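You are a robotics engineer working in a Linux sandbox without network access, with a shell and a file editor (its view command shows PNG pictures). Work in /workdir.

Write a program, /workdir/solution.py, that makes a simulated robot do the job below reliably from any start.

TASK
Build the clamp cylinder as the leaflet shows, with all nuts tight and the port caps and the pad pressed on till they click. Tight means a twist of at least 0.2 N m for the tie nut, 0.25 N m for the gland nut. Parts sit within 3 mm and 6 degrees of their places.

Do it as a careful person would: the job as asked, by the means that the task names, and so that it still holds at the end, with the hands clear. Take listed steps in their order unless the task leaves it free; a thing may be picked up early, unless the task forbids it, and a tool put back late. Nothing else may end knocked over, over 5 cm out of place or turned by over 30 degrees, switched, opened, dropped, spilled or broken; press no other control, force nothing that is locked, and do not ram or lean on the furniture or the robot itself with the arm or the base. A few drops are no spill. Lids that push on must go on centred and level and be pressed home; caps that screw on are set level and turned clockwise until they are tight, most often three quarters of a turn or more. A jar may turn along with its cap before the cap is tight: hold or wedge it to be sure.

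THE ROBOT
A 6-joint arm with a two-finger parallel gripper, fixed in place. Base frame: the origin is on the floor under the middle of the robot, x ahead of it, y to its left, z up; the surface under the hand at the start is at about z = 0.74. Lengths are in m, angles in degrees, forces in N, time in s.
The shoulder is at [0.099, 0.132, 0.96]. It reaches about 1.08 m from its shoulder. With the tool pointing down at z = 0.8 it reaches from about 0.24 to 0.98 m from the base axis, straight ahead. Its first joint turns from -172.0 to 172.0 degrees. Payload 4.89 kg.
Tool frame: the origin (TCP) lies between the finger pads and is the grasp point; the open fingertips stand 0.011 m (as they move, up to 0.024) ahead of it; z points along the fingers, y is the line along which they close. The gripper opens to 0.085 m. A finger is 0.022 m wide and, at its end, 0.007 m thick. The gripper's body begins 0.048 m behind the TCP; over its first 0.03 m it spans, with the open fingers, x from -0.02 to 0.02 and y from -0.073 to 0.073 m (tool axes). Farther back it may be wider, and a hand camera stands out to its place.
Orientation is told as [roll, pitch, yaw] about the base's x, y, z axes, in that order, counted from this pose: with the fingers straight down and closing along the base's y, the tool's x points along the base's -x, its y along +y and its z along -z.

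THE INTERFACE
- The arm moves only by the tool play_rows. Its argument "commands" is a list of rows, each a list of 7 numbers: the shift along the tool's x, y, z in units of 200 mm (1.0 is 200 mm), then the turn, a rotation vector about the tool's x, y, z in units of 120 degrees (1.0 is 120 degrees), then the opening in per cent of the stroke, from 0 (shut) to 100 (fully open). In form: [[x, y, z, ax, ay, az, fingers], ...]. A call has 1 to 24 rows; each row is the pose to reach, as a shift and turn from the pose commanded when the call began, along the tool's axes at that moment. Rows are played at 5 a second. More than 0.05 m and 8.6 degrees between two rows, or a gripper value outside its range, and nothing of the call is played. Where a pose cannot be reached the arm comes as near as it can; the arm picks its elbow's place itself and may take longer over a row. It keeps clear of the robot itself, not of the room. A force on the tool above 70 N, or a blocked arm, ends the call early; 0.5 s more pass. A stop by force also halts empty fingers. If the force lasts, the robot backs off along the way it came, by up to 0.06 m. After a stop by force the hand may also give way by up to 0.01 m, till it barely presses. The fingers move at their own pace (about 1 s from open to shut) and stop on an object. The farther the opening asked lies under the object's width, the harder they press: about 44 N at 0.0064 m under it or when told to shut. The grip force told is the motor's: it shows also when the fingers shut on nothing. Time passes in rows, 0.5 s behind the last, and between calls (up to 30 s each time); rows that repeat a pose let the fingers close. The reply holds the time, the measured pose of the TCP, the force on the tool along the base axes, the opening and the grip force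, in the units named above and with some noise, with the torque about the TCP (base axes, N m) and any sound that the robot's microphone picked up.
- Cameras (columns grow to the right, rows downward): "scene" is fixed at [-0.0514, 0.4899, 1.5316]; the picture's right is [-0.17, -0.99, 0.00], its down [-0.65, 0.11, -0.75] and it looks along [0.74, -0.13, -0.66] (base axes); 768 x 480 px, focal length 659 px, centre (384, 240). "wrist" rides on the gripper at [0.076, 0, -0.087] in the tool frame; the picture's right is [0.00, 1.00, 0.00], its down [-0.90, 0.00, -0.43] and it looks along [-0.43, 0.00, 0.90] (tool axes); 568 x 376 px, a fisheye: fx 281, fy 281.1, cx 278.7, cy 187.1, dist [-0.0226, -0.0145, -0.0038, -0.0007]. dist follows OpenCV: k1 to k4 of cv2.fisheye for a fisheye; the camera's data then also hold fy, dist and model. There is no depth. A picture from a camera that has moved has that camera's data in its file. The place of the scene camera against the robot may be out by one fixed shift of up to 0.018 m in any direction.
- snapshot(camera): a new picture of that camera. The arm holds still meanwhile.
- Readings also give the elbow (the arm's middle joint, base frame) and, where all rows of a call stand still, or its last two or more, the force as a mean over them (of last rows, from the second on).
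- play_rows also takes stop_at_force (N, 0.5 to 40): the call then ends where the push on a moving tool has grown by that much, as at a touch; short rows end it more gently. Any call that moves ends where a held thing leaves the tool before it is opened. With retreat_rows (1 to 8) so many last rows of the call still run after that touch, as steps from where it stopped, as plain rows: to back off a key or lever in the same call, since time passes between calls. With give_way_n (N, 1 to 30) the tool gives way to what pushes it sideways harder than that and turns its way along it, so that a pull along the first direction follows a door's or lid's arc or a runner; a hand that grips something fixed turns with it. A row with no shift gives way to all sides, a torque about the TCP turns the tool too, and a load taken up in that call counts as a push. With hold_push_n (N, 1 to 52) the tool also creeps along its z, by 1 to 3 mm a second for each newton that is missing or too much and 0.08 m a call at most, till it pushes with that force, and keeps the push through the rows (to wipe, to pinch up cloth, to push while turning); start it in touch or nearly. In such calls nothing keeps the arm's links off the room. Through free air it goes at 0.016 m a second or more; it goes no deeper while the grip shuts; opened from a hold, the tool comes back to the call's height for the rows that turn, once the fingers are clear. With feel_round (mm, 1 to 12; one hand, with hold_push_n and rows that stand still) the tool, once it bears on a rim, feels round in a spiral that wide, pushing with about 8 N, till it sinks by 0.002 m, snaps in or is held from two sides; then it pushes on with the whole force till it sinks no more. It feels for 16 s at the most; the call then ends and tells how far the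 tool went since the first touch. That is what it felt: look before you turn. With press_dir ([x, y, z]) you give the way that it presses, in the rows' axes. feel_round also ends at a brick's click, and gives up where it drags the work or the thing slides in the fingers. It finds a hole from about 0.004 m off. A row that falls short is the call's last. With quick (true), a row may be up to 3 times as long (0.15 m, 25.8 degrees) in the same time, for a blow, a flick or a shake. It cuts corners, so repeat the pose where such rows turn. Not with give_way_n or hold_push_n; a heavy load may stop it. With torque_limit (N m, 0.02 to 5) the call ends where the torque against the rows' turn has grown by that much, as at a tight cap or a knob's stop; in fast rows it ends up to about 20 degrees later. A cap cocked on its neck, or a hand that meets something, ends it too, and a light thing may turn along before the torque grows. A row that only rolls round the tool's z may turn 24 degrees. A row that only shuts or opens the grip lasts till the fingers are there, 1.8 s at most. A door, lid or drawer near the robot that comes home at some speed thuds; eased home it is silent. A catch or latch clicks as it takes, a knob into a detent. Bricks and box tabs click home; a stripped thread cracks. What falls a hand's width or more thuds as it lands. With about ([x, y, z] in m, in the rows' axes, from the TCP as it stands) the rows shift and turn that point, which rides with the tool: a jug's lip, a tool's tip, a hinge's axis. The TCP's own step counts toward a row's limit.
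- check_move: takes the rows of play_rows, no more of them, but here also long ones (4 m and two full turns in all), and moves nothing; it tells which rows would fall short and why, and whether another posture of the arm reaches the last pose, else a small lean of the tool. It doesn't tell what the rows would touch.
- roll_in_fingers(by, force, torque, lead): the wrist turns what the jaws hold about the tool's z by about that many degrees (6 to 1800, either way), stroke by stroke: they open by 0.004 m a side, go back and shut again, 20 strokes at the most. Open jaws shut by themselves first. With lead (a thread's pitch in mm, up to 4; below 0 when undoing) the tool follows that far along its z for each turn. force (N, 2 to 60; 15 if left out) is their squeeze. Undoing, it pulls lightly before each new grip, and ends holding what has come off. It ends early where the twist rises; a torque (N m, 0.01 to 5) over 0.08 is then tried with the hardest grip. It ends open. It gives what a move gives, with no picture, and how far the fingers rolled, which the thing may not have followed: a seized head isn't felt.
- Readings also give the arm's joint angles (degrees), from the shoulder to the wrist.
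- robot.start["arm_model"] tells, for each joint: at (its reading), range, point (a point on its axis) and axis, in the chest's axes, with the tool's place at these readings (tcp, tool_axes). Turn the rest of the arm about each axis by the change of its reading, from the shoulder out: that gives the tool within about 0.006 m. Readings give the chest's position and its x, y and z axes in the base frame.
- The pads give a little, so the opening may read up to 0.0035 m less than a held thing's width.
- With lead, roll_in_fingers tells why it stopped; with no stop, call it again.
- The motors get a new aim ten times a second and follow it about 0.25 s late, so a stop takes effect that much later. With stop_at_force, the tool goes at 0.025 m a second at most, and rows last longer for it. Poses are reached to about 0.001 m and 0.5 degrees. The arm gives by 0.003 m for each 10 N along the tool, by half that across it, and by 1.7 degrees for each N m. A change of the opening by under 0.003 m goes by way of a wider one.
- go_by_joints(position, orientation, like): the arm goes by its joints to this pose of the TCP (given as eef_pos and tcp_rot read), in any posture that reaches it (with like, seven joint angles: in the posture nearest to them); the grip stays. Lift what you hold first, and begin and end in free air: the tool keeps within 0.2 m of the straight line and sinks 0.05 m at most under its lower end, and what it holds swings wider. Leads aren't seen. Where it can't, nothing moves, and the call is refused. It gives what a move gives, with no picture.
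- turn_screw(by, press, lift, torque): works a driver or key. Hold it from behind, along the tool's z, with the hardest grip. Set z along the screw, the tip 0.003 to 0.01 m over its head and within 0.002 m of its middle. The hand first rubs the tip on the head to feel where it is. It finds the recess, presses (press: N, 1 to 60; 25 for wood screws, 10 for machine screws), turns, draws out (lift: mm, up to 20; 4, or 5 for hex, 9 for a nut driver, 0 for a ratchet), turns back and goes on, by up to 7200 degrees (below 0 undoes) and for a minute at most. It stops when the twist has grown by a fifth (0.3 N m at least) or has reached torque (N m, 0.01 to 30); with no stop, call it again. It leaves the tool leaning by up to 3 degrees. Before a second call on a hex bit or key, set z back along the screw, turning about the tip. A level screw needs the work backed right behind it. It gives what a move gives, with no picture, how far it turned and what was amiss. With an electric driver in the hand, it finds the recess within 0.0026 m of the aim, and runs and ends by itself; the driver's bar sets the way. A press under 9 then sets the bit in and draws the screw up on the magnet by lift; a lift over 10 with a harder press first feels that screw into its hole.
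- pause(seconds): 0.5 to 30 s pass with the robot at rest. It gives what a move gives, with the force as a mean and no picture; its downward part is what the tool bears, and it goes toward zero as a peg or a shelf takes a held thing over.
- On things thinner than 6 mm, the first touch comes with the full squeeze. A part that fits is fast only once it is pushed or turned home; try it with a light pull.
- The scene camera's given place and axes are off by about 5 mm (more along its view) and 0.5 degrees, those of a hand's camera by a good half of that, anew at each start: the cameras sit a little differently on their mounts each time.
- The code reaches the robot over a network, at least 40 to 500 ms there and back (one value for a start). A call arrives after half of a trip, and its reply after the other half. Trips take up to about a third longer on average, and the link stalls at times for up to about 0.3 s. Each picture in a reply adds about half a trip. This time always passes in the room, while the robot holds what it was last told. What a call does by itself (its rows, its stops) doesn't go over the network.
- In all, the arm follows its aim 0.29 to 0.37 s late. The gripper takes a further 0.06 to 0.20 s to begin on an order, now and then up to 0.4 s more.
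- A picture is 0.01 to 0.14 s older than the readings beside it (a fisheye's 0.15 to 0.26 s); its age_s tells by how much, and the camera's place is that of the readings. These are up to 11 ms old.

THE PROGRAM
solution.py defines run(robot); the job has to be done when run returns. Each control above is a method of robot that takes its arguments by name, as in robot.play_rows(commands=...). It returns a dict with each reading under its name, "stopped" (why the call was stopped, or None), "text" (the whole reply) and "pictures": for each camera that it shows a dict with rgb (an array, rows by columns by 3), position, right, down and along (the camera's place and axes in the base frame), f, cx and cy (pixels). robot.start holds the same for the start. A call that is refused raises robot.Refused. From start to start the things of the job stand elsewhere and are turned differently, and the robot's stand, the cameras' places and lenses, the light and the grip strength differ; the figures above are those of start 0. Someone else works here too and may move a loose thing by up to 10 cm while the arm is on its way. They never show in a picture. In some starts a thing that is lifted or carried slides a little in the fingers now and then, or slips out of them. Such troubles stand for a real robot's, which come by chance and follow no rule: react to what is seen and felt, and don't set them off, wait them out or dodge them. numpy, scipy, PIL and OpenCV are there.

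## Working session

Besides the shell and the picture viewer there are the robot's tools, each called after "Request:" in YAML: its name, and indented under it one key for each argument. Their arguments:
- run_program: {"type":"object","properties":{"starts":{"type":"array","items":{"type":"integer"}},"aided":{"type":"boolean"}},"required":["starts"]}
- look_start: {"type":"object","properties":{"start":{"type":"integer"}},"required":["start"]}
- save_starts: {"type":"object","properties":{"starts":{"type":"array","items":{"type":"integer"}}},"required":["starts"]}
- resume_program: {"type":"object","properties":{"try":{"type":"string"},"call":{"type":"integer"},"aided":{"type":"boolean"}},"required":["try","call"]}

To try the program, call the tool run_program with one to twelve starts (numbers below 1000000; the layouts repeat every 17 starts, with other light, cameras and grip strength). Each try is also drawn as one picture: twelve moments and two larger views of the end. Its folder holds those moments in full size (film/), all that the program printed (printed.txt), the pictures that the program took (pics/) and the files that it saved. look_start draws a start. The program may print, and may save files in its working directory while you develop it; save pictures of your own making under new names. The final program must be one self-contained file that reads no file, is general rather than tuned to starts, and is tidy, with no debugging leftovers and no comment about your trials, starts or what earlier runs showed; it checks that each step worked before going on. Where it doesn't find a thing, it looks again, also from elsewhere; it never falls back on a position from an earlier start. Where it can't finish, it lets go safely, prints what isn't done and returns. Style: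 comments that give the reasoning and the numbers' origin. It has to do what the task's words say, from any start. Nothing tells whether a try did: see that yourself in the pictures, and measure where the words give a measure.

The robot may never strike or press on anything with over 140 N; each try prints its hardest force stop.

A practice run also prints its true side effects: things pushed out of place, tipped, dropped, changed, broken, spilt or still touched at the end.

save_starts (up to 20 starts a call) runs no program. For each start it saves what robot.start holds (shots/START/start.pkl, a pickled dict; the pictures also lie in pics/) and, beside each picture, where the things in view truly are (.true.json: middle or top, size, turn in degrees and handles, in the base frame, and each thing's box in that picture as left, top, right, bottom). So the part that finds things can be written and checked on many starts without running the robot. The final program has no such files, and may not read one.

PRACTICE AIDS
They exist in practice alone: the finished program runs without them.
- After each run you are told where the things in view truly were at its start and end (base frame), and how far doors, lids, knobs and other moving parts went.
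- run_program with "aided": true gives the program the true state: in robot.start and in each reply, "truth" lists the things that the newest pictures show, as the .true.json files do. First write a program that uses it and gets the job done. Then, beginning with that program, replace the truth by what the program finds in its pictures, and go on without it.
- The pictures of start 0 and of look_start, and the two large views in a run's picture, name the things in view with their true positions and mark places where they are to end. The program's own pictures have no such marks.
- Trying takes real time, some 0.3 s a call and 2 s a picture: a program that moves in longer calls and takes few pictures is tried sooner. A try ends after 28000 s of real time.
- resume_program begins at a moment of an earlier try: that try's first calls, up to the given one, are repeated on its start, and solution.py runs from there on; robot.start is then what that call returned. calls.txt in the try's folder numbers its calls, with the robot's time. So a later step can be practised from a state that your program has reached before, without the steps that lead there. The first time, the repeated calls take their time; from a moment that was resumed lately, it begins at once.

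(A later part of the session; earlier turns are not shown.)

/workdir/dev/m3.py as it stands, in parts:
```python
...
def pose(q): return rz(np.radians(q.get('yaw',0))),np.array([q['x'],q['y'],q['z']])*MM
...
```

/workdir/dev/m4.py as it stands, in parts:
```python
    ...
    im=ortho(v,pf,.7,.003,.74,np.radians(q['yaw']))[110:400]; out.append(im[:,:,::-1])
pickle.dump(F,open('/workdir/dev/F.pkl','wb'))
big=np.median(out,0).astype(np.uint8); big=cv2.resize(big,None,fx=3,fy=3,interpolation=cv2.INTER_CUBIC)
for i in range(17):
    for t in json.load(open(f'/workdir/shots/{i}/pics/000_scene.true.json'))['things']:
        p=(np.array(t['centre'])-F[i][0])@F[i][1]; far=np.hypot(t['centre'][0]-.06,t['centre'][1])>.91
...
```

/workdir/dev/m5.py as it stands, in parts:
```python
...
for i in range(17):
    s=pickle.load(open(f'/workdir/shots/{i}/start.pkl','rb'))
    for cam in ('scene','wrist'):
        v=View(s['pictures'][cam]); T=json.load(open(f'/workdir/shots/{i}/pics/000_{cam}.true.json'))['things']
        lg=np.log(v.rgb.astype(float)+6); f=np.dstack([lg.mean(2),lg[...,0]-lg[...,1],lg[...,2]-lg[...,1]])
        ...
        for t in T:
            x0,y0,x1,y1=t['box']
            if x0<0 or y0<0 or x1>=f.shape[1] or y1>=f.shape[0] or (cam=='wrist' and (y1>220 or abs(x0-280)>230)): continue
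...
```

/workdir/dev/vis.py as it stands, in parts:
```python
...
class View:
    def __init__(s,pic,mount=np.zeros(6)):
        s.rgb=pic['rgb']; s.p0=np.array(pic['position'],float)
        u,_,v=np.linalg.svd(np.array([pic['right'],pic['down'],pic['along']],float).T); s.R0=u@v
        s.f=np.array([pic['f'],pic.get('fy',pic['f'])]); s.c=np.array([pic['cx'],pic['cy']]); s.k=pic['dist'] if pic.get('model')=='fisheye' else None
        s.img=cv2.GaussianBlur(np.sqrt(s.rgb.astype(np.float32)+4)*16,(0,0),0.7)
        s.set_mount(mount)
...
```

View /workdir/v/a.png

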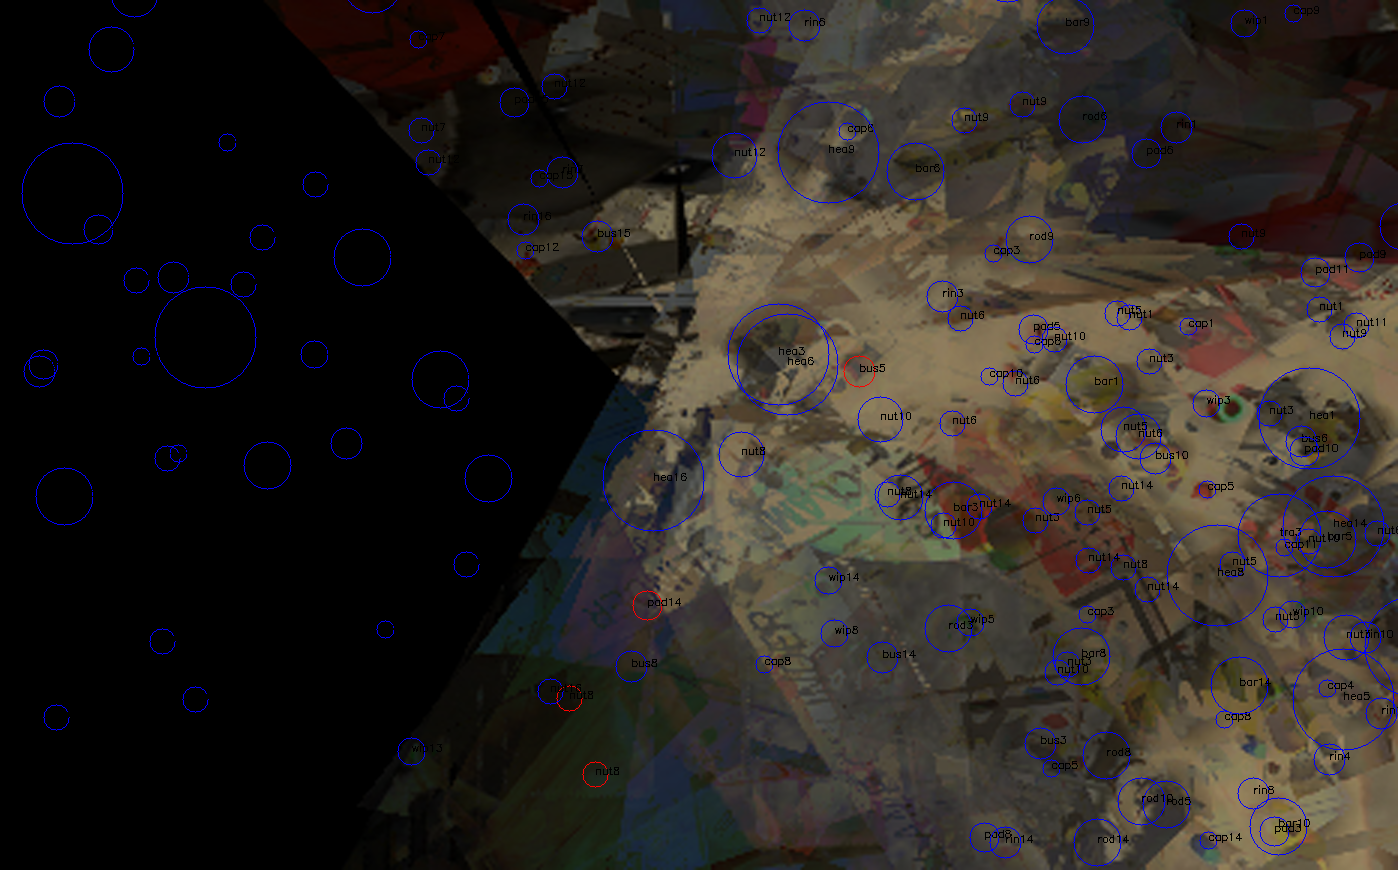

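```bash
cd /workdir/dev; sed -i "s/x0,y0,x1,y1=t\['box'\]/x0,y0,x1,y1=t.get('box',[-1]*4)/" m5.py; python3 m5.py
```

```text
ref scene        17 [4.69 4.8  4.9 ] [0.08 0.12 0.21] [-0.34 -0.29 -0.24]
table            321 [-0.72  0.    0.12] [-0.06  0.    0.01] [-0.01  0.    0.17]
cylinder barrel  22 [-1.66 -1.28 -0.98] [0.05 0.07 0.11] [-2.51 -1.91 -0.38]
stop ring        24 [-0.5  -0.16  0.18] [-0.07 -0.05 -0.03] [0.04 0.06 0.12]
gland bush       21 [-1.01 -0.58  0.03] [0.02 0.19 0.23] [-1.06 -0.76 -0.53]
wiper            24 [-1.54 -0.92 -0.44] [-1.13 -0.77 -0.53] [-0.57 -0.3  -0.14]
tie nut          95 [-0.57  0.29  0.63] [-0.1  -0.07 -0.03] [0.08 0.16 0.21]
port cap blue    24 [-0.99 -0.43 -0.13] [-0.54 -0.43 -0.33] [0.63 0.71 0.75]
port cap red     21 [-1.1  -0.34 -0.13] [0.68 0.82 0.99] [-0.02  0.07  0.12]
gland nut        22 [-0.44  0.11  0.48] [-0.1  -0.09 -0.04] [0.11 0.18 0.2 ]
clamp pad        23 [-0.91 -0.38 -0.06] [0.59 0.73 0.78] [-0.97 -0.6  -0.22]
ref wrist        14 [4.7  4.81 5.05] [0.04 0.12 0.15] [-0.31 -0.28 -0.22]
```

View /workdir/v/a.png

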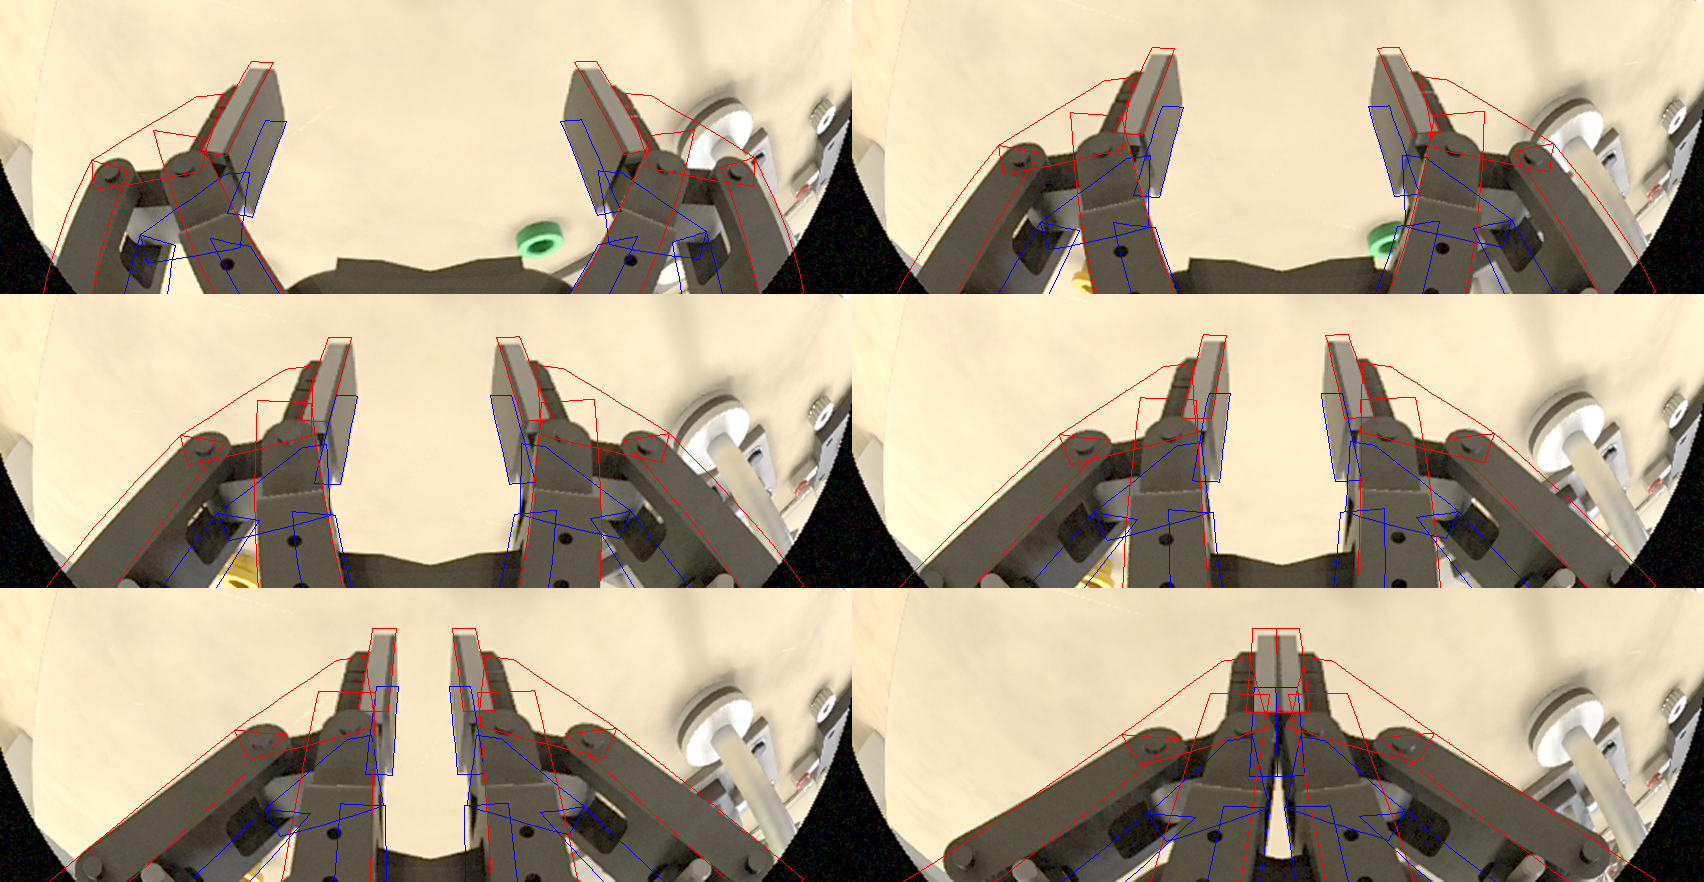

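```bash
mkdir -p /workdir/src; cd /workdir; cat > src/a_shapes.py <<'E'
"""Builds the clamp cylinder of the leaflet.

The hand camera is first calibrated on the bolted-down base.  Each part is then found by fitting its outline to
the pictures, picked up, measured again in the fingers, and put on by feel.  Every step is checked in a new
picture, and by the click or the twist where the job names one.

Lengths are in m unless they are given to tube() or box() or multiplied by MM; angles are in radians.
"""
from dataclasses import dataclass

import cv2
import numpy as np
from scipy.ndimage import map_coordinates

MM = 0.001
DEG = np.pi / 180
X, Y, Z = np.eye(3)


class Trouble(Exception):
    """A step did not work; the text says what was seen or felt."""


def turn(vector):
    """Rotation matrix of a rotation vector."""
    return cv2.Rodrigues(np.asarray(vector, float))[0]


def turn_of(matrix):
    """Rotation vector of a rotation matrix."""
    return cv2.Rodrigues(np.ascontiguousarray(matrix))[0].ravel()


def swing(a, b):
    """The smallest rotation vector that takes direction a to direction b."""
    axis = np.cross(a, b)
    sine = np.linalg.norm(axis)
    return axis / max(sine, 1e-12) * np.arctan2(sine, a @ b)


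def unit(v):
    return v / (np.linalg.norm(v, axis=-1, keepdims=True) + 1e-12)


def wrap(angle):
    return (angle + np.pi) % (2 * np.pi) - np.pi


def bearing(v):
    return np.arctan2(v[1], v[0])


def heading(angle):
    return np.stack([np.cos(angle), np.sin(angle), np.zeros_like(angle)], -1)


@dataclass(frozen=True, eq=False)
class Pose:
    p: np.ndarray
    R: np.ndarray

    def world(self, points):
        return np.asarray(points) @ self.R.T + self.p

    def local(self, points):
        return (np.asarray(points) - self.p) @ self.R

    def __matmul__(self, other):
        return Pose(self.world(other.p), self.R @ other.R)

    def inverse(self):
        return Pose(-self.p @ self.R, self.R.T)

    def shifted(self, by):
        return Pose(self.p + by, self.R)

    def turned(self, vector, about):
        R = turn(vector)
        return Pose(about + R @ (self.p - about), R @ self.R)


def upright(p, yaw=0.0):
    return Pose(np.asarray(p, float), turn(Z * yaw))


# ------------------------------------------------------------------------------------------------ the things

def tube(radius, bottom, top, bore=0.0, x=0.0, y=0.0):
    return 'tube', np.array([x, y, radius, bore, bottom, top]) * MM


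def box(x0, x1, y0, y1, bottom, top):
    return 'box', np.array([x0, y0, bottom, x1, y1, top]) * MM


def port(bottom, top):
    """The arm, coloured collar and nipple of an air port, on the +x side of a plate."""
    return [box(51, 84.8, -7.2, 7.2, bottom, top), tube(9, top, top + 3.5, x=76.2),
            tube(5.3, top + 3.5, top + 12.2, x=76.2)]


@dataclass(frozen=True, eq=False)
class Kind:
    """A kind of part.  Its frame lies in the middle of its foot, with z along its axis."""
    name: str
    colour: str
    solids: list      # the first one's upper rim is the ring that the search looks for
    width: float = 0  # between the fingers
    tips: float = 0   # height of the fingertips over the foot when it is held

    @property
    def height(self):
        return max(size[5] for _, size in self.solids)

    @property
    def round(self):
        return all(form == 'tube' for form, _ in self.solids)


# All sizes are in mm, measured by fitting these same outlines to close pictures from many sides.
CORNERS = [(1, 1), (-1, -1), (-1, 1), (1, -1)]  # crosswise, the order in which tie nuts are done up
TIE = 39.1                                      # tie rods stand at (+-TIE, +-TIE)
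BASE = Kind('base', 'steel',
            [tube(23.6, 25.5, 31), box(-50.7, 50.7, -50.7, 50.7, 10.7, 25.5), box(-99, 99, -59.5, 59.5, 0, 10.7)]
            + [tube(3.7, 25.5, 105.5, x=i * TIE, y=j * TIE) for i, j in CORNERS]
            + [tube(6.2, 10.7, 14.3, x=i * 85.3, y=j * 45.1) for i, j in CORNERS] + port(10.7, 24.4))
BARREL = Kind('barrel', 'yellow', [tube(28.8, 0, 54.7, 25.1)], 58 * MM, 30 * MM)
ROD = Kind('piston rod', 'steel', [tube(24, 0, 19.5), tube(7.9, 19.5, 116.4), tube(4.3, 116.4, 125)],
           16 * MM, 85 * MM)
RING = Kind('stop ring', 'steel', [tube(15.9, 0, 16, 8.5)], 32 * MM, 3 * MM)
HEAD = Kind('head', 'steel',
            [tube(17.1, 20.2, 34.3, 12.9), box(-51, 51, -51, 51, 4.6, 20.2)]
            + [tube(4.7, 20.19, 20.2, x=i * TIE, y=j * TIE) for i, j in CORNERS] + port(4.6, 19.3),
            34.5 * MM, 22 * MM)
NUT = Kind('tie nut', 'steel', [tube(12.6, 0, 15.4, 4.3)], 26 * MM, 4.5 * MM)
BLUE_CAP = Kind('blue port cap', 'blue', [tube(9.2, 0, 13.8)], 19 * MM, 3.5 * MM)
RED_CAP = Kind('red port cap', 'red', [tube(9.2, 0, 13.8)], 19 * MM, 3.5 * MM)
BUSH = Kind('gland bush', 'yellow', [tube(16.2, 16.4, 24, 8.4), tube(11.8, 0, 16.4, 8.4)], 33 * MM, 13 * MM)
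WIPER = Kind('wiper', 'green', [tube(14.3, 0, 10.9, 8.9)], 29 * MM, 2 * MM)
GLAND = Kind('gland nut', 'steel', [tube(22.4, 0, 31.8, 9.3)], 46 * MM, 12 * MM)
PAD = Kind('clamp pad', 'orange', [tube(14.5, 0, 15.7)], 30 * MM, 3 * MM)
PARTS = [BARREL, ROD, RING, HEAD, NUT, BLUE_CAP, RED_CAP, BUSH, WIPER, GLAND, PAD]


@dataclass(eq=False)
class Body:
    kind: Kind
    pose: Pose
    score: float = 0.0  # how well the pictures bear it out, see agreement()

    @property
    def middle(self):
        return self.pose.world(Z * self.kind.height / 2)

    def hides(self, points, eye):
        """Which of the points this body hides from the eye."""
        start = self.pose.local(points)
        way = self.pose.local(eye) - start
        way[np.abs(way) < 1e-9] = 1e-9
        skin = 0.15 * MM  # so that a solid does not hide its own edges
        hidden = np.zeros(len(start), bool)
        for form, s in self.kind.solids:
            if form == 'box':
                a, b = (s[:3] + skin - start) / way, (s[3:] - skin - start) / way
                hidden |= np.minimum(a, b).max(1).clip(0) < np.maximum(a, b).min(1).clip(None, 1)
            elif s[5] - s[4] > 2 * skin:
                a, b = (s[4] + skin - start[:, 2]) / way[:, 2], (s[5] - skin - start[:, 2]) / way[:, 2]
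                off, flat = start[:, :2] - s[:2], (way[:, :2] ** 2).sum(1)
                mid = -(off * way[:, :2]).sum(1) / flat
                miss = (off ** 2).sum(1) - flat * mid ** 2
                outer, inner = (np.sqrt((r * r - miss).clip(0) / flat) for r in (s[2] - skin, s[3] + skin))
                enter = np.maximum(np.minimum(a, b), mid - outer).clip(0)
                leave = np.minimum(np.maximum(a, b), mid + outer).clip(None, 1)
                hidden |= (enter < leave) & ((enter < mid - inner) | (leave > mid + inner))
        return hidden

    def outline(self, eye, step):
        """Points on the edges and silhouettes that the eye can see, and the edges' directions."""
        points, directions = [], []

        def shares(length):
            n = max(2, int(length / step))
            return (np.arange(n) + 0.5) / n

        def line(a, b):
            t = shares(np.linalg.norm(b - a))[:, None]
            points.append(a + t * (b - a))
            directions.append(unit(b - a) + 0 * t)

        for form, s in self.kind.solids:
            if form == 'box':
                for axis in range(3):
                    for side in ((0, 0), (0, 1), (1, 0), (1, 1)):
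                        line(*(np.where(np.insert(side, axis, end), s[3:], s[:3]) for end in (0, 1)))
                continue
            for radius in s[2:4][s[2:4] > 0]:
                angles = 2 * np.pi * shares(2 * np.pi * radius)
                for z in s[4:6]:
                    points.append(heading(angles) * radius + [s[0], s[1], z])
                    directions.append(heading(angles + np.pi / 2))
            to_eye = self.pose.local(eye)[:2] - s[:2]
            for side in (-1, 1):
                graze = bearing(to_eye) + side * np.arccos(min(1, s[2] / (np.hypot(*to_eye) + 1e-9)))
                foot = heading(graze) * s[2] + [s[0], s[1], 0]
                line(foot + Z * s[4], foot + Z * s[5])
        points = self.pose.world(np.vstack(points))
        seen = ~self.hides(points, eye)
        return points[seen], np.vstack(directions)[seen] @ self.pose.R.T


# ------------------------------------------------------------------------------------------------ the gripper

# The hand camera in the tool frame: the data sheet's place and axes (it is tilted by 25.5 degrees).
CAMERA = Pose(np.array([0.0762, 0, -0.0865]), turn(Y * -25.5 * DEG) @ turn(Z * 90 * DEG))
STROKE = 85 * MM


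def tip_reach(gap):
    """How far the fingertips stand ahead of the TCP; measured by touching the bench at these openings."""
    return np.interp(gap / MM, [0, 17, 30, 43, 59, 72, 85], [23.9, 24.2, 23.6, 22.2, 19.1, 15.5, 10.7]) * MM


def gripper_pieces(gap):
    """The fingers, links and palm as convex prisms in the tool frame (traced from the hand camera's view)."""
    y, tip = gap / 2 / MM, tip_reach(gap) / MM
    elbow = 68 - 4 * gap / STROKE
    profiles = [(11, [(y, tip), (y + 7, tip), (y + 7, tip - 38), (y, tip - 38)]),
                (9, [(y + 7, tip - 12), (y + 11, tip - 16), (y + 17, tip - 44), (y + 7, tip - 44)]),
                (14, [(y + 7, tip - 42), (y + 31, tip - 47), (y + 31, tip - 58), (y + 7, tip - 52)]),
                (19.5, [(y + 2, tip - 41), (y + 14, tip - 41), (20, -77), (7, -77)]),
                (14, [(y + 32, tip - 50), (y + 20, tip - 50), (elbow - 14, -84), (elbow, -78)]),
                (21, [(0, -62), (30, -62), (elbow - 10, -84), (0, -90)])]
    return [np.array([[(x, side * a, b) for a, b in profile] for x in (-half, half)]) * MM
            for side in (-1, 1) for half, profile in profiles]
E
cat > src/b_vision.py <<'E'


# ------------------------------------------------------------------------------------------------ seeing

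class View:
    """A picture with its camera.  gap is the gripper's opening, for a picture of the hand camera."""

    def __init__(self, picture, gap=None, mount=Pose(np.zeros(3), np.eye(3))):
        u, _, v = np.linalg.svd(np.array([picture['right'], picture['down'], picture['along']], float).T)
        self.told = Pose(np.array(picture['position'], float), u @ v)
        self.camera = self.told @ mount
        self.focal = np.array([picture['f'], picture.get('fy', picture['f'])])
        self.centre = np.array([picture['cx'], picture['cy']])
        self.fisheye = np.r_[picture['dist'][::-1], 1] if picture.get('model') == 'fisheye' else None
        self.rgb = np.asarray(picture['rgb'])
        rgb = self.rgb.astype(np.float32)
        # The square root evens out the grain between dark and bright places.
        self.image = cv2.GaussianBlur(16 * np.sqrt(rgb + 4), (0, 0), 0.7)
        self.slopes = slopes(self.image)
        self.usable = np.ones(rgb.shape[:2], np.uint8)
        if gap is not None:
            rows, columns = np.indices(rgb.shape[:2])
            self.usable[np.hypot(columns - self.centre[0], rows - self.centre[1]) > 0.97 * self.focal[0]] = 0
            tool = self.told @ CAMERA.inverse()
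            for piece in gripper_pieces(gap):
                corners = self.project(tool.world(piece.reshape(-1, 3)))
                cv2.fillConvexPoly(self.usable, cv2.convexHull(np.round(corners).astype(np.int32)), 0)
        self.usable = cv2.erode(self.usable, np.ones((7, 7), np.uint8), borderValue=0) > 0
        self.tint = self._tint(rgb)

    def _tint(self, rgb):
        """Log brightness, red/green and blue/green relative to the bench, which cancels light and colour cast."""
        red, green, blue = np.log(cv2.GaussianBlur(rgb, (0, 0), 0.8) + 6).transpose(2, 0, 1)
        tint = np.dstack([(red + green + blue) / 3, red - green, blue - green])
        # The bench is the commonest beige, and always fills much of the middle of the picture.
        h, w = self.usable.shape
        middle = np.s_[:h * 5 // 6:2, w // 5:w * 4 // 5:2]
        beige = tint[middle][self.usable[middle]]
        beige = beige[(beige[:, 0] > 4) & (np.abs(beige[:, 1] - 0.12) < 0.2) & (np.abs(beige[:, 2] + 0.32) < 0.2)]
        if len(beige) < 100:
            return tint - np.float32([4.8, 0.12, -0.29])
        counts, a, b = np.histogram2d(beige[:, 1], beige[:, 2], 40, [[-0.08, 0.32], [-0.52, -0.12]])
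        i, j = np.unravel_index(cv2.GaussianBlur(counts, (0, 0), 1).argmax(), counts.shape)
        near = np.hypot(beige[:, 1] - a[i] - 0.005, beige[:, 2] - b[j] - 0.005) < 0.03
        return tint - np.median(beige[near], 0)

    def project(self, points):
        q = self.camera.local(points)
        if self.fisheye is None:
            return q[..., :2] / q[..., 2:].clip(1e-3) * self.focal + self.centre
        side = np.hypot(q[..., 0], q[..., 1]) + 1e-12
        angle = np.arctan2(side, q[..., 2]).clip(0, 1.4)
        return q[..., :2] * (angle * np.polyval(self.fisheye, angle ** 2) / side)[..., None] * self.focal + self.centre

    def on_level(self, pixels, z):
        """Where the rays of these pixels meet the level z."""
        off = (np.asarray(pixels, float) - self.centre) / self.focal
        size = np.linalg.norm(off, axis=-1, keepdims=True) + 1e-12
        angle = np.arctan(size)
        if self.fisheye is not None:
            for _ in range(8):
                angle = size / np.polyval(self.fisheye, angle ** 2)
        ray = np.concatenate([off / size * np.sin(angle), np.cos(angle)], -1) @ self.camera.R.T
        return self.camera.p + ray * (z - self.camera.p[2]) / np.minimum(ray[..., 2:], -0.05)

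    def at(self, layer, pixels):
        """The nearest pixels of one of the picture's layers."""
        h, w = self.usable.shape
        return layer[np.rint(pixels[..., 1]).astype(int).clip(0, h - 1),
                     np.rint(pixels[..., 0]).astype(int).clip(0, w - 1)]

    def grain(self, point):
        """The size of a pixel at this point."""
        return np.linalg.norm(point - self.camera.p) / self.focal[0]

    def edges(self, body, others=(), spacing=2.5):
        """The body's visible edge points, with their pixels and the edges' normals in the picture."""
        points, directions = body.outline(self.camera.p, spacing * self.grain(body.middle))
        pixels = self.project(points)
        seen = self.at(self.usable, pixels)
        for other in others:
            if other is not body and np.linalg.norm(other.middle - body.middle) < 0.25:
                seen[seen] = ~other.hides(points[seen], self.camera.p)
        along = unit(self.project(points + 0.1 * MM * directions) - pixels)
        return points[seen], pixels[seen], along[seen][:, ::-1] * [-1, 1]

    def nearest_edge(self, pixels, normals, reach):
        """Distance along each normal to the best colour step within reach (sub-pixel), and its strength."""
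        steps = np.arange(-reach - 1, reach + 1.01, 0.5)
        track = (pixels[:, None] + normals[:, None] * steps[:, None]).T[::-1]
        colours = np.stack([map_coordinates(self.image[..., c], track, order=1, mode='nearest').T for c in range(3)])
        slope = np.linalg.norm(colours[..., 2:] - colours[..., :-2], axis=0)
        left, mid, right, steps = slope[:, :-2], slope[:, 1:-1], slope[:, 2:], steps[2:-2]
        merit = mid * ((mid >= left) & (mid > right)) * np.exp(-(steps / reach) ** 2)
        best = np.arange(len(pixels)), merit.argmax(1)
        fine = 0.25 * (left - right)[best] / np.minimum((left - 2 * mid + right)[best], -1e-6)
        return steps[best[1]] + fine.clip(-0.25, 0.25), mid[best] * (merit[best] > 0)

    def from_above(self, layer, centre, half, cell):
        """A layer as seen from straight above on the level of centre; rows run along y, columns along x."""
        n = 8 * int(np.ceil(half / cell / 4))
        coarse = (np.arange(-8, n + 8, 8) + 3.5 - n / 2) * cell
        grid = centre + np.stack([*np.meshgrid(coarse, coarse), np.zeros((len(coarse),) * 2)], -1)
        pixels = cv2.resize(self.project(grid).astype(np.float32), None, fx=8, fy=8)[8:-8, 8:-8]
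        return cv2.remap(layer.astype(np.float32), pixels, None, cv2.INTER_LINEAR)


def slopes(image):
    """The structure tensor (xx, xy, yy) of a colour picture."""
    dx, dy = cv2.Sobel(image, -1, 1, 0) / 8, cv2.Sobel(image, -1, 0, 1) / 8
    return np.dstack([(dx * dx).sum(2), (dx * dy).sum(2), (dy * dy).sum(2)])


def edginess(tensor, normal):
    """Near 1 for a strong edge with this normal, 0 for a blank place, below 0 for an edge that runs across."""
    xx, xy, yy = tensor[..., 0], tensor[..., 1], tensor[..., 2]
    across = xx * normal[..., 0] ** 2 + 2 * xy * normal[..., 0] * normal[..., 1] + yy * normal[..., 1] ** 2
    across, along = np.sqrt(across.clip(0)), np.sqrt((xx + yy - across).clip(0))
    return (across - along) / (across + along + 4)  # 4: about three times the grain's slope


def coloured(tint, colour):
    """Which pixels have this colour.  The bench's own ratios vary by only 0.02; the limits lie well outside."""
    light, red, blue = tint[..., 0], tint[..., 1], tint[..., 2]
    if colour == 'bench':
        return (np.abs(red) < 0.06) & (blue > -0.12) & (blue < 0.045 - 0.05 * light.clip(-1, 0)) & (light > -0.9)
    if colour == 'steel':
        return (red > -0.22) & (red < 0.05) & (blue < 0.5) & ((blue > 0.03) | (light > 0.3))
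    if colour == 'yellow':
        return (blue < -0.3) & (red > -0.2) & (red < 0.45)
    if colour == 'green':
        return (red < -0.3) & (blue < 0.2)
    if colour == 'blue':
        return (blue > 0.42) & (red < -0.15)
    return (red > 0.42) & ((blue > -0.2) if colour == 'red' else (blue <= -0.2))


def agreement(views, body, others=()):
    """Mean edginess along the body's visible edges: 0.4 to 0.7 for a true pose, under 0.25 for a wrong one."""
    values = []
    for view in views:
        _, pixels, normals = view.edges(body, others)
        values.append(edginess(view.at(view.slopes, pixels), normals))
    values = np.concatenate(values)
    return values.sum() / (len(values) + 4)


def colour_share(views, body, others=()):
    """The share of the body's visible skin, just inside the upper rim and on the wall, that has its colour."""
    x, y, radius, bore, bottom, top = body.kind.solids[0][1]
    around = heading(np.arange(24) * 15 * DEG)
    face = around * (radius + max(bore, radius / 2)) / 2
    points = body.pose.world(np.vstack([face + Z * top, face + Z * bottom, around * radius + Z * (top + bottom) / 2]))
    if body.kind.colour == 'steel' and body.pose.R[2, 2] > 0.9:
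        points = points[:24]  # a steel wall mirrors the bench
    values = [np.zeros(1)]
    for view in views:
        pixels = view.project(points)
        seen = view.at(view.usable, pixels)
        for other in (body, *others):
            seen &= ~other.hides(points, view.camera.p)
        values.append(coloured(view.at(view.tint, pixels[seen]), body.kind.colour))
    return np.concatenate(values).mean()


def moved(body, step, axes):
    """The body shifted by step[:3] and turned about its middle by step[3:], both along the given axes."""
    return Body(body.kind, body.pose.turned(axes @ step[3:], body.middle).shifted(axes @ step[:3]), body.score)


def robust_step(residuals, slopes_, prior, scale):
    """One Gauss-Newton step with Cauchy weights; prior is where the parameters stand, in units of their doubt."""
    step = np.zeros(len(prior))
    for _ in range(8):
        weighted = slopes_.T / (1 + ((residuals + slopes_ @ step) / scale) ** 2)
        step = -np.linalg.solve(weighted @ slopes_ + np.eye(len(prior)), weighted @ residuals + prior)
    return step


def edge_equations(view, body, others, reach):
    """Edge points, their normals scaled by how much each is trusted, and their misfits in the same scale."""
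    points, pixels, normals = view.edges(body, others)
    distance, strength = view.nearest_edge(pixels, normals, reach)
    trust = np.where(strength > 3, np.minimum(strength / 15, 1), 0)
    return points, pixels, normals * trust[:, None], -distance * trust


def fit(views, body, doubt, others=(), axes=np.eye(3), reaches=(4, 2.5, 1.5, 1.5)):
    """Moves the body onto the pictures' edges.  doubt: how far (mm, degrees) it may be off along each axis."""
    doubt = np.asarray(doubt) * [MM, MM, MM, DEG, DEG, DEG]
    others = [other for other in others if other is not body]
    total = np.zeros(6)
    for reach in reaches:
        now = moved(body, total * doubt, axes)
        rows, misfits = [], []
        for view in views:
            points, pixels, normals, misfit = edge_equations(view, now, others, reach)
            motions = list(axes.T) + [np.cross(axis, points - now.middle) for axis in axes.T]
            rows.append(np.stack([((view.project(points + 1e-5 * m) - pixels) * normals).sum(1) / 1e-5
                                  for m in motions], 1) * doubt)
            misfits.append(misfit)
        # Neighbouring points share their errors, so each counts as if it were good to only 1.5 pixels.
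        total += robust_step(np.concatenate(misfits) / 1.5, np.vstack(rows) / 1.5, total, reach / 6)
    result = moved(body, total * doubt, axes)
    result.score = agreement(views, result, others)
    return result


def best_shift(views, body, shifts, others=()):
    """The body at that one of the shifts where its edges agree best."""
    total, count = np.zeros(len(shifts)), 4
    for view in views:
        points, _, normals = view.edges(body, others, 4)
        total += edginess(view.at(view.slopes, view.project(points + shifts[:, None])), normals).sum(1)
        count += len(points)
    return Body(body.kind, body.pose.shifted(shifts[total.argmax()]), total.max() / count)


def lattice(a, b, half, step):
    """Shifts along directions a and b, up to half in each."""
    t = np.arange(-half, half + step / 2, step)
    return (t[:, None, None] * a + t[:, None] * b).reshape(-1, 3)


def calibrate(views, base):
    """Fits the hand camera's mounting error and the base's pose together; returns both."""
    mount = Pose(np.zeros(3), np.eye(3))
    # Doubts from the data sheet (3 mm, 0.3 degrees for the mount); the base stands level on the bench at 0.74.
    doubt = np.array([3 * MM] * 3 + [0.3 * DEG] * 3 + [20 * MM, 20 * MM, 1 * MM, 5 * DEG])
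    total, first = np.zeros(10), base
    for reach in (9, 6, 4, 2.5, 1.5, 1.5):
        rows, misfits = [], []
        for view in views:
            points, pixels, normals, misfit = edge_equations(view, base, (), reach)
            axes = view.camera.R.T
            motions = (list(-axes) + [np.cross(-axis, points - view.camera.p) for axis in axes]
                       + [X, Y, Z, np.cross(Z, points - base.middle)])
            rows.append(np.stack([((view.project(points + 1e-5 * m) - pixels) * normals).sum(1) / 1e-5
                                  for m in motions], 1) * doubt)
            misfits.append(misfit)
        total += robust_step(np.concatenate(misfits) / 3, np.vstack(rows) / 3, total, reach / 12)
        values = total * doubt
        mount = Pose(values[:3], turn(values[3:6]))
        base = moved(first, np.r_[values[6:9], 0, 0, values[9]], np.eye(3))
        for view in views:
            view.camera = view.told @ mount
    base.score = agreement(views, base)
    return mount, base


def rims(view, kind, centre, half, count):
    """Places of the foot, within half of centre, where a ring like the kind's upper rim shows."""
    _, _, radius, bore, _, top = kind.solids[0][1]
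    cell = max(0.8 * view.grain(centre), half / 320)
    level = centre + Z * top
    tensor = slopes(view.from_above(view.image, level, half, cell)) * np.float32((view.grain(centre) / cell) ** 2)
    tensor *= view.from_above(view.usable, level, half, cell)[..., None] > 0.99
    merit = np.zeros(tensor.shape[:2], np.float32)
    radii = [radius, bore] if bore else [radius]
    for normal in heading(np.arange(10) * 18 * DEG)[:, :2]:
        edge = edginess(tensor, normal.astype(np.float32))
        for r in radii + [-r for r in radii]:
            merit += cv2.warpAffine(edge, np.c_[np.eye(2), normal * r / cell], edge.shape[::-1]) / (20 * len(radii))
    size = 2 * int(radius / cell) + 1
    paint = view.from_above(coloured(view.tint, kind.colour), level, half, cell)
    merit *= (cv2.blur(paint, (size, size)) * 6).clip(0, 1)
    rows, columns = np.nonzero((merit == cv2.dilate(merit, np.ones((size, size), np.uint8))) & (merit > 0.15))
    order = np.argsort(-merit[rows, columns])[:count]
    return centre + np.c_[columns - len(merit) / 2, rows - len(merit) / 2, 0 * rows][order] * cell


ON_BENCH = (5, 5, 0, 0, 0, 0)


def settle_standing(views, kind, place, others=()):
    """The best fit of a part that stands upright near this place."""
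    if kind.round:
        return fit(views, Body(kind, upright(place)), ON_BENCH, others, reaches=(3, 2, 1.5))
    # The square plate fits in four ways; the whole outline and the port's coloured collar tell them apart.
    turns = [Body(kind, upright(place, yaw)) for yaw in np.arange(0, 180 if kind is BASE else 90, 4) * DEG]
    body = fit(views, max(turns, key=lambda b: agreement(views[:1], b)), (5, 5, 0, 0, 0, 5), others)
    _, (x, _, radius, _, _, top) = kind.solids[-2]
    collar = heading(np.arange(12) * 30 * DEG) * 0.8 * radius + [x, 0, top]
    options = []
    for quarter in range(0, 4, 2 if kind is BASE else 1):
        option = moved(body, np.r_[0, 0, 0, 0, 0, quarter * 90 * DEG], np.eye(3))
        option.score = agreement(views, option, others)
        paint = np.mean([coloured(view.at(view.tint, view.project(option.pose.world(collar))),
                                  'blue' if kind is BASE else 'red') for view in views])
        options.append((option.score + 0.3 * paint, option))
    return fit(views, max(options, key=lambda option: option[0])[1], (2, 2, 0, 0, 0, 2), others, reaches=(2, 1.5))


def find_standing(views, kind, centre, half, others=(), count=8):
    """Parts of this kind that stand upright on the level of centre, the best first."""
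    places = []
    for view in views:
        for place in rims(view, kind, centre, half, count):
            if all(np.linalg.norm(place - known) > 6 * MM for known in places):
                places.append(place)
    found = []
    for place in places:
        first = Body(kind, upright(place))
        if colour_share(views, first, others) < 0.3:
            continue
        nearest_first = sorted(views, key=lambda view: -len(view.edges(first)[0]))
        body = settle_standing(nearest_first, kind, place, others)
        if body.score > 0.2 and colour_share(views, body, others) > 0.4:
            found.append(body)
    return sorted(found, key=lambda body: -body.score)
E
cat > dev/t1.py <<'E'
import sys,pickle,json,time
exec(open('/workdir/src/a_shapes.py').read()+open('/workdir/src/b_vision.py').read())
out=[];F=[]
for i in range(17):
    s=pickle.load(open(f'/workdir/shots/{i}/start.pkl','rb')); v=View(s['pictures']['scene']); t=time.time()
    c=v.on_level(v.centre,.74); B=find_standing([v],BASE,c,.45,count=6)
    if not B: print(i,'none'); continue
    b=B[0].pose; F.append((i,b.p,b.R)); r=b.local([.06,0,.74])
    print(i,[round(x.score,2) for x in B],b.p.round(3),round(bearing(b.R[:,0])/DEG,1),'robot',r[:2].round(2),np.hypot(*r[:2]).round(2),'axis',b.local(c)[:2].round(2),round(time.time()-t,1))
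    g=np.arange(-.7,.7,.003); P=np.stack([*np.meshgrid(-g,g[110:400]),np.zeros((290,len(g)))],-1)
    out.append(cv2.remap(v.rgb[:,:,::-1],v.project(b.world(P)).astype(np.float32),None,cv2.INTER_LINEAR))
pickle.dump(F,open('/workdir/dev/F.pkl','wb'))
big=np.median(out,0).astype(np.uint8); big=cv2.resize(big,None,fx=3,fy=3,interpolation=cv2.INTER_CUBIC)
for i,p0,R in F:
    for t in json.load(open(f'/workdir/shots/{i}/pics/000_scene.true.json'))['things']:
        p=(np.array(t['centre'])-p0)@R; far=np.hypot(t['centre'][0]-.06,t['centre'][1])>.91
        u=(int(700-p[0]*1000),int(700-330+p[1]*1000)); cv2.circle(big,u,int(t['size'][1]*500),(0,0,255) if far else (255,0,0),1)
        if far or t['size'][2]>.03: cv2.putText(big,t['name'].split()[-1][:3]+str(i),u,0,.35,(0,0,0))
cv2.imwrite('/workdir/v/a.png',big)
E
python3 dev/t1.py
```

```text
0 [np.float64(0.53)] [0.74 0.36 0.74] 135.6 robot [0.23 0.73] 0.77 axis [-0.08 -0.05] 3.2
1 [np.float64(0.57)] [ 0.552 -0.451  0.74 ] 45.3 robot [-0.03  0.67] 0.67 axis [ 0.13 -0.13] 3.0
2 [np.float64(0.53)] [0.275 0.733 0.74 ] -180.0 robot [0.22 0.73] 0.76 axis [-0.23  0.02] 3.1
3 [np.float64(0.56), np.float64(0.23)] [0.344 0.573 0.74 ] -179.5 robot [0.29 0.57] 0.64 axis [-0.02  0.02] 3.1
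4 [np.float64(0.46)] [0.413 0.68  0.74 ] -179.7 robot [0.36 0.68] 0.77 axis [ 0.14 -0.02] 2.6
5 [np.float64(0.56), np.float64(0.23)] [0.379 0.677 0.74 ] -179.8 robot [0.32 0.68] 0.75 axis [0.08 0.08] 2.7
6 [np.float64(0.54), np.float64(0.23)] [0.287 0.736 0.74 ] -179.8 robot [0.23 0.74] 0.77 axis [-0.12  0.06] 3.1
7 [np.float64(0.53)] [0.378 0.699 0.74 ] 179.7 robot [0.31 0.7 ] 0.77 axis [0.08 0.11] 2.8
8 [np.float64(0.55), np.float64(0.2)] [0.413 0.694 0.74 ] 179.9 robot [0.35 0.69] 0.78 axis [0.07 0.04] 2.6
9 [np.float64(0.48)] [0.38  0.728 0.74 ] -179.5 robot [0.33 0.72] 0.79 axis [0.03 0.08] 2.9
10 [np.float64(0.52)] [0.753 0.222 0.74 ] 90.1 robot [-0.22  0.69] 0.73 axis [0.04 0.  ] 2.6
11 [np.float64(0.54), np.float64(0.24)] [0.353 0.682 0.74 ] 179.7 robot [0.29 0.68] 0.74 axis [0.   0.04] 2.7
12 [np.float64(0.56)] [0.329 0.612 0.74 ] 179.6 robot [0.26 0.61] 0.67 axis [0.01 0.08] 2.5
13 [np.float64(0.52)] [0.386 0.581 0.74 ] 179.6 robot [0.32 0.58] 0.67 axis [0.13 0.11] 2.9
14 [np.float64(0.55)] [0.491 0.671 0.74 ] -179.9 robot [0.43 0.67] 0.8 axis [0.11 0.14] 3.0
15 [np.float64(0.56)] [0.714 0.307 0.74 ] 134.9 robot [0.24 0.68] 0.72 axis [0.15 0.09] 2.6
16 [np.float64(0.52)] [ 0.675 -0.191  0.74 ] 89.7 robot [0.19 0.62] 0.64 axis [-0.06 -0.03] 3.3
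```

View /workdir/v/a.png

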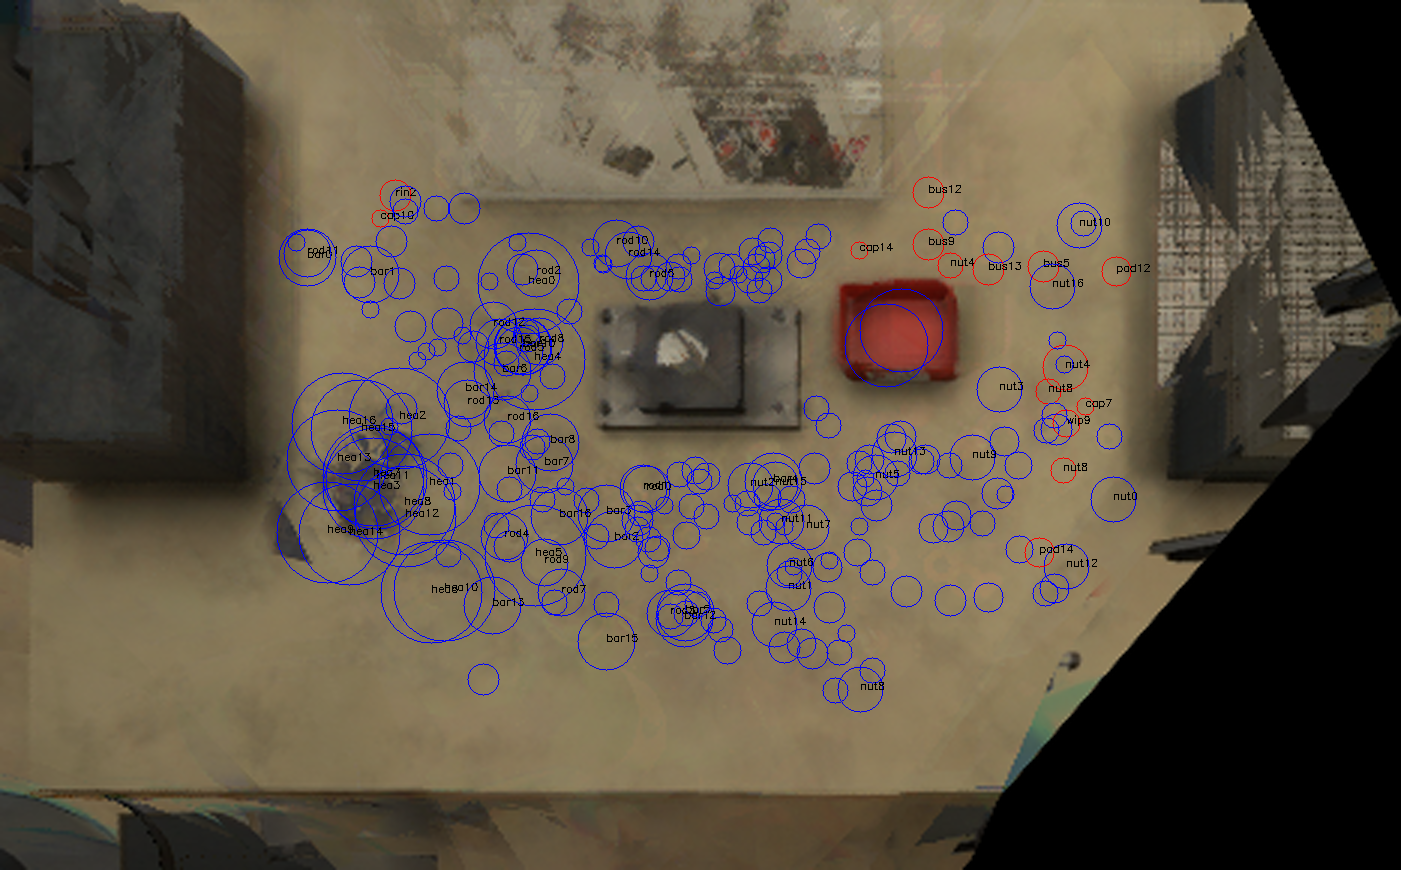

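```bash
cd /workdir; cat > dev/t2.py <<'E'
import sys,pickle,json,time
exec(open('/workdir/src/a_shapes.py').read()+open('/workdir/src/b_vision.py').read())
out=[]
for i in (15,14,1):
    s=pickle.load(open(f'/workdir/shots/{i}/start.pkl','rb')); v=View(s['pictures']['scene'])
    T=Pose(np.array(s['eef_pos']),np.diag([-1.,1,-1])); f=3
    im=cv2.resize(np.clip(np.sqrt(v.rgb[:,:,::-1]/255.)*300,0,255).astype(np.uint8),None,fx=f,fy=f,interpolation=cv2.INTER_CUBIC)
    pr=lambda P:np.round((v.project(T.world(np.array(P)*MM))+.5)*f).astype(np.int32)
    for z in range(20,-200,-20):
        if i==15: cv2.polylines(im,[pr([[-100,0,z],[120,0,z]])],False,(0,0,255) if z else (0,255,0))
    for x in range(-100,121,20):
        if i==15: cv2.polylines(im,[pr([[x,0,20],[x,0,-200]])],False,(0,0,255) if x else (0,255,0))
    if i!=15:
        for pc in gripper_pieces(.085):
            for k in (0,1): cv2.polylines(im,[pr(pc[k]/MM)],True,(0,0,255))
    c=pr([10,0,-70]); out.append(im[0:720,max(0,c[0]-300):max(0,c[0]-300)+600])
cv2.imwrite('/workdir/v/a.png',np.hstack(out))
E
python3 dev/t2.py
```

```text
(no output)
```

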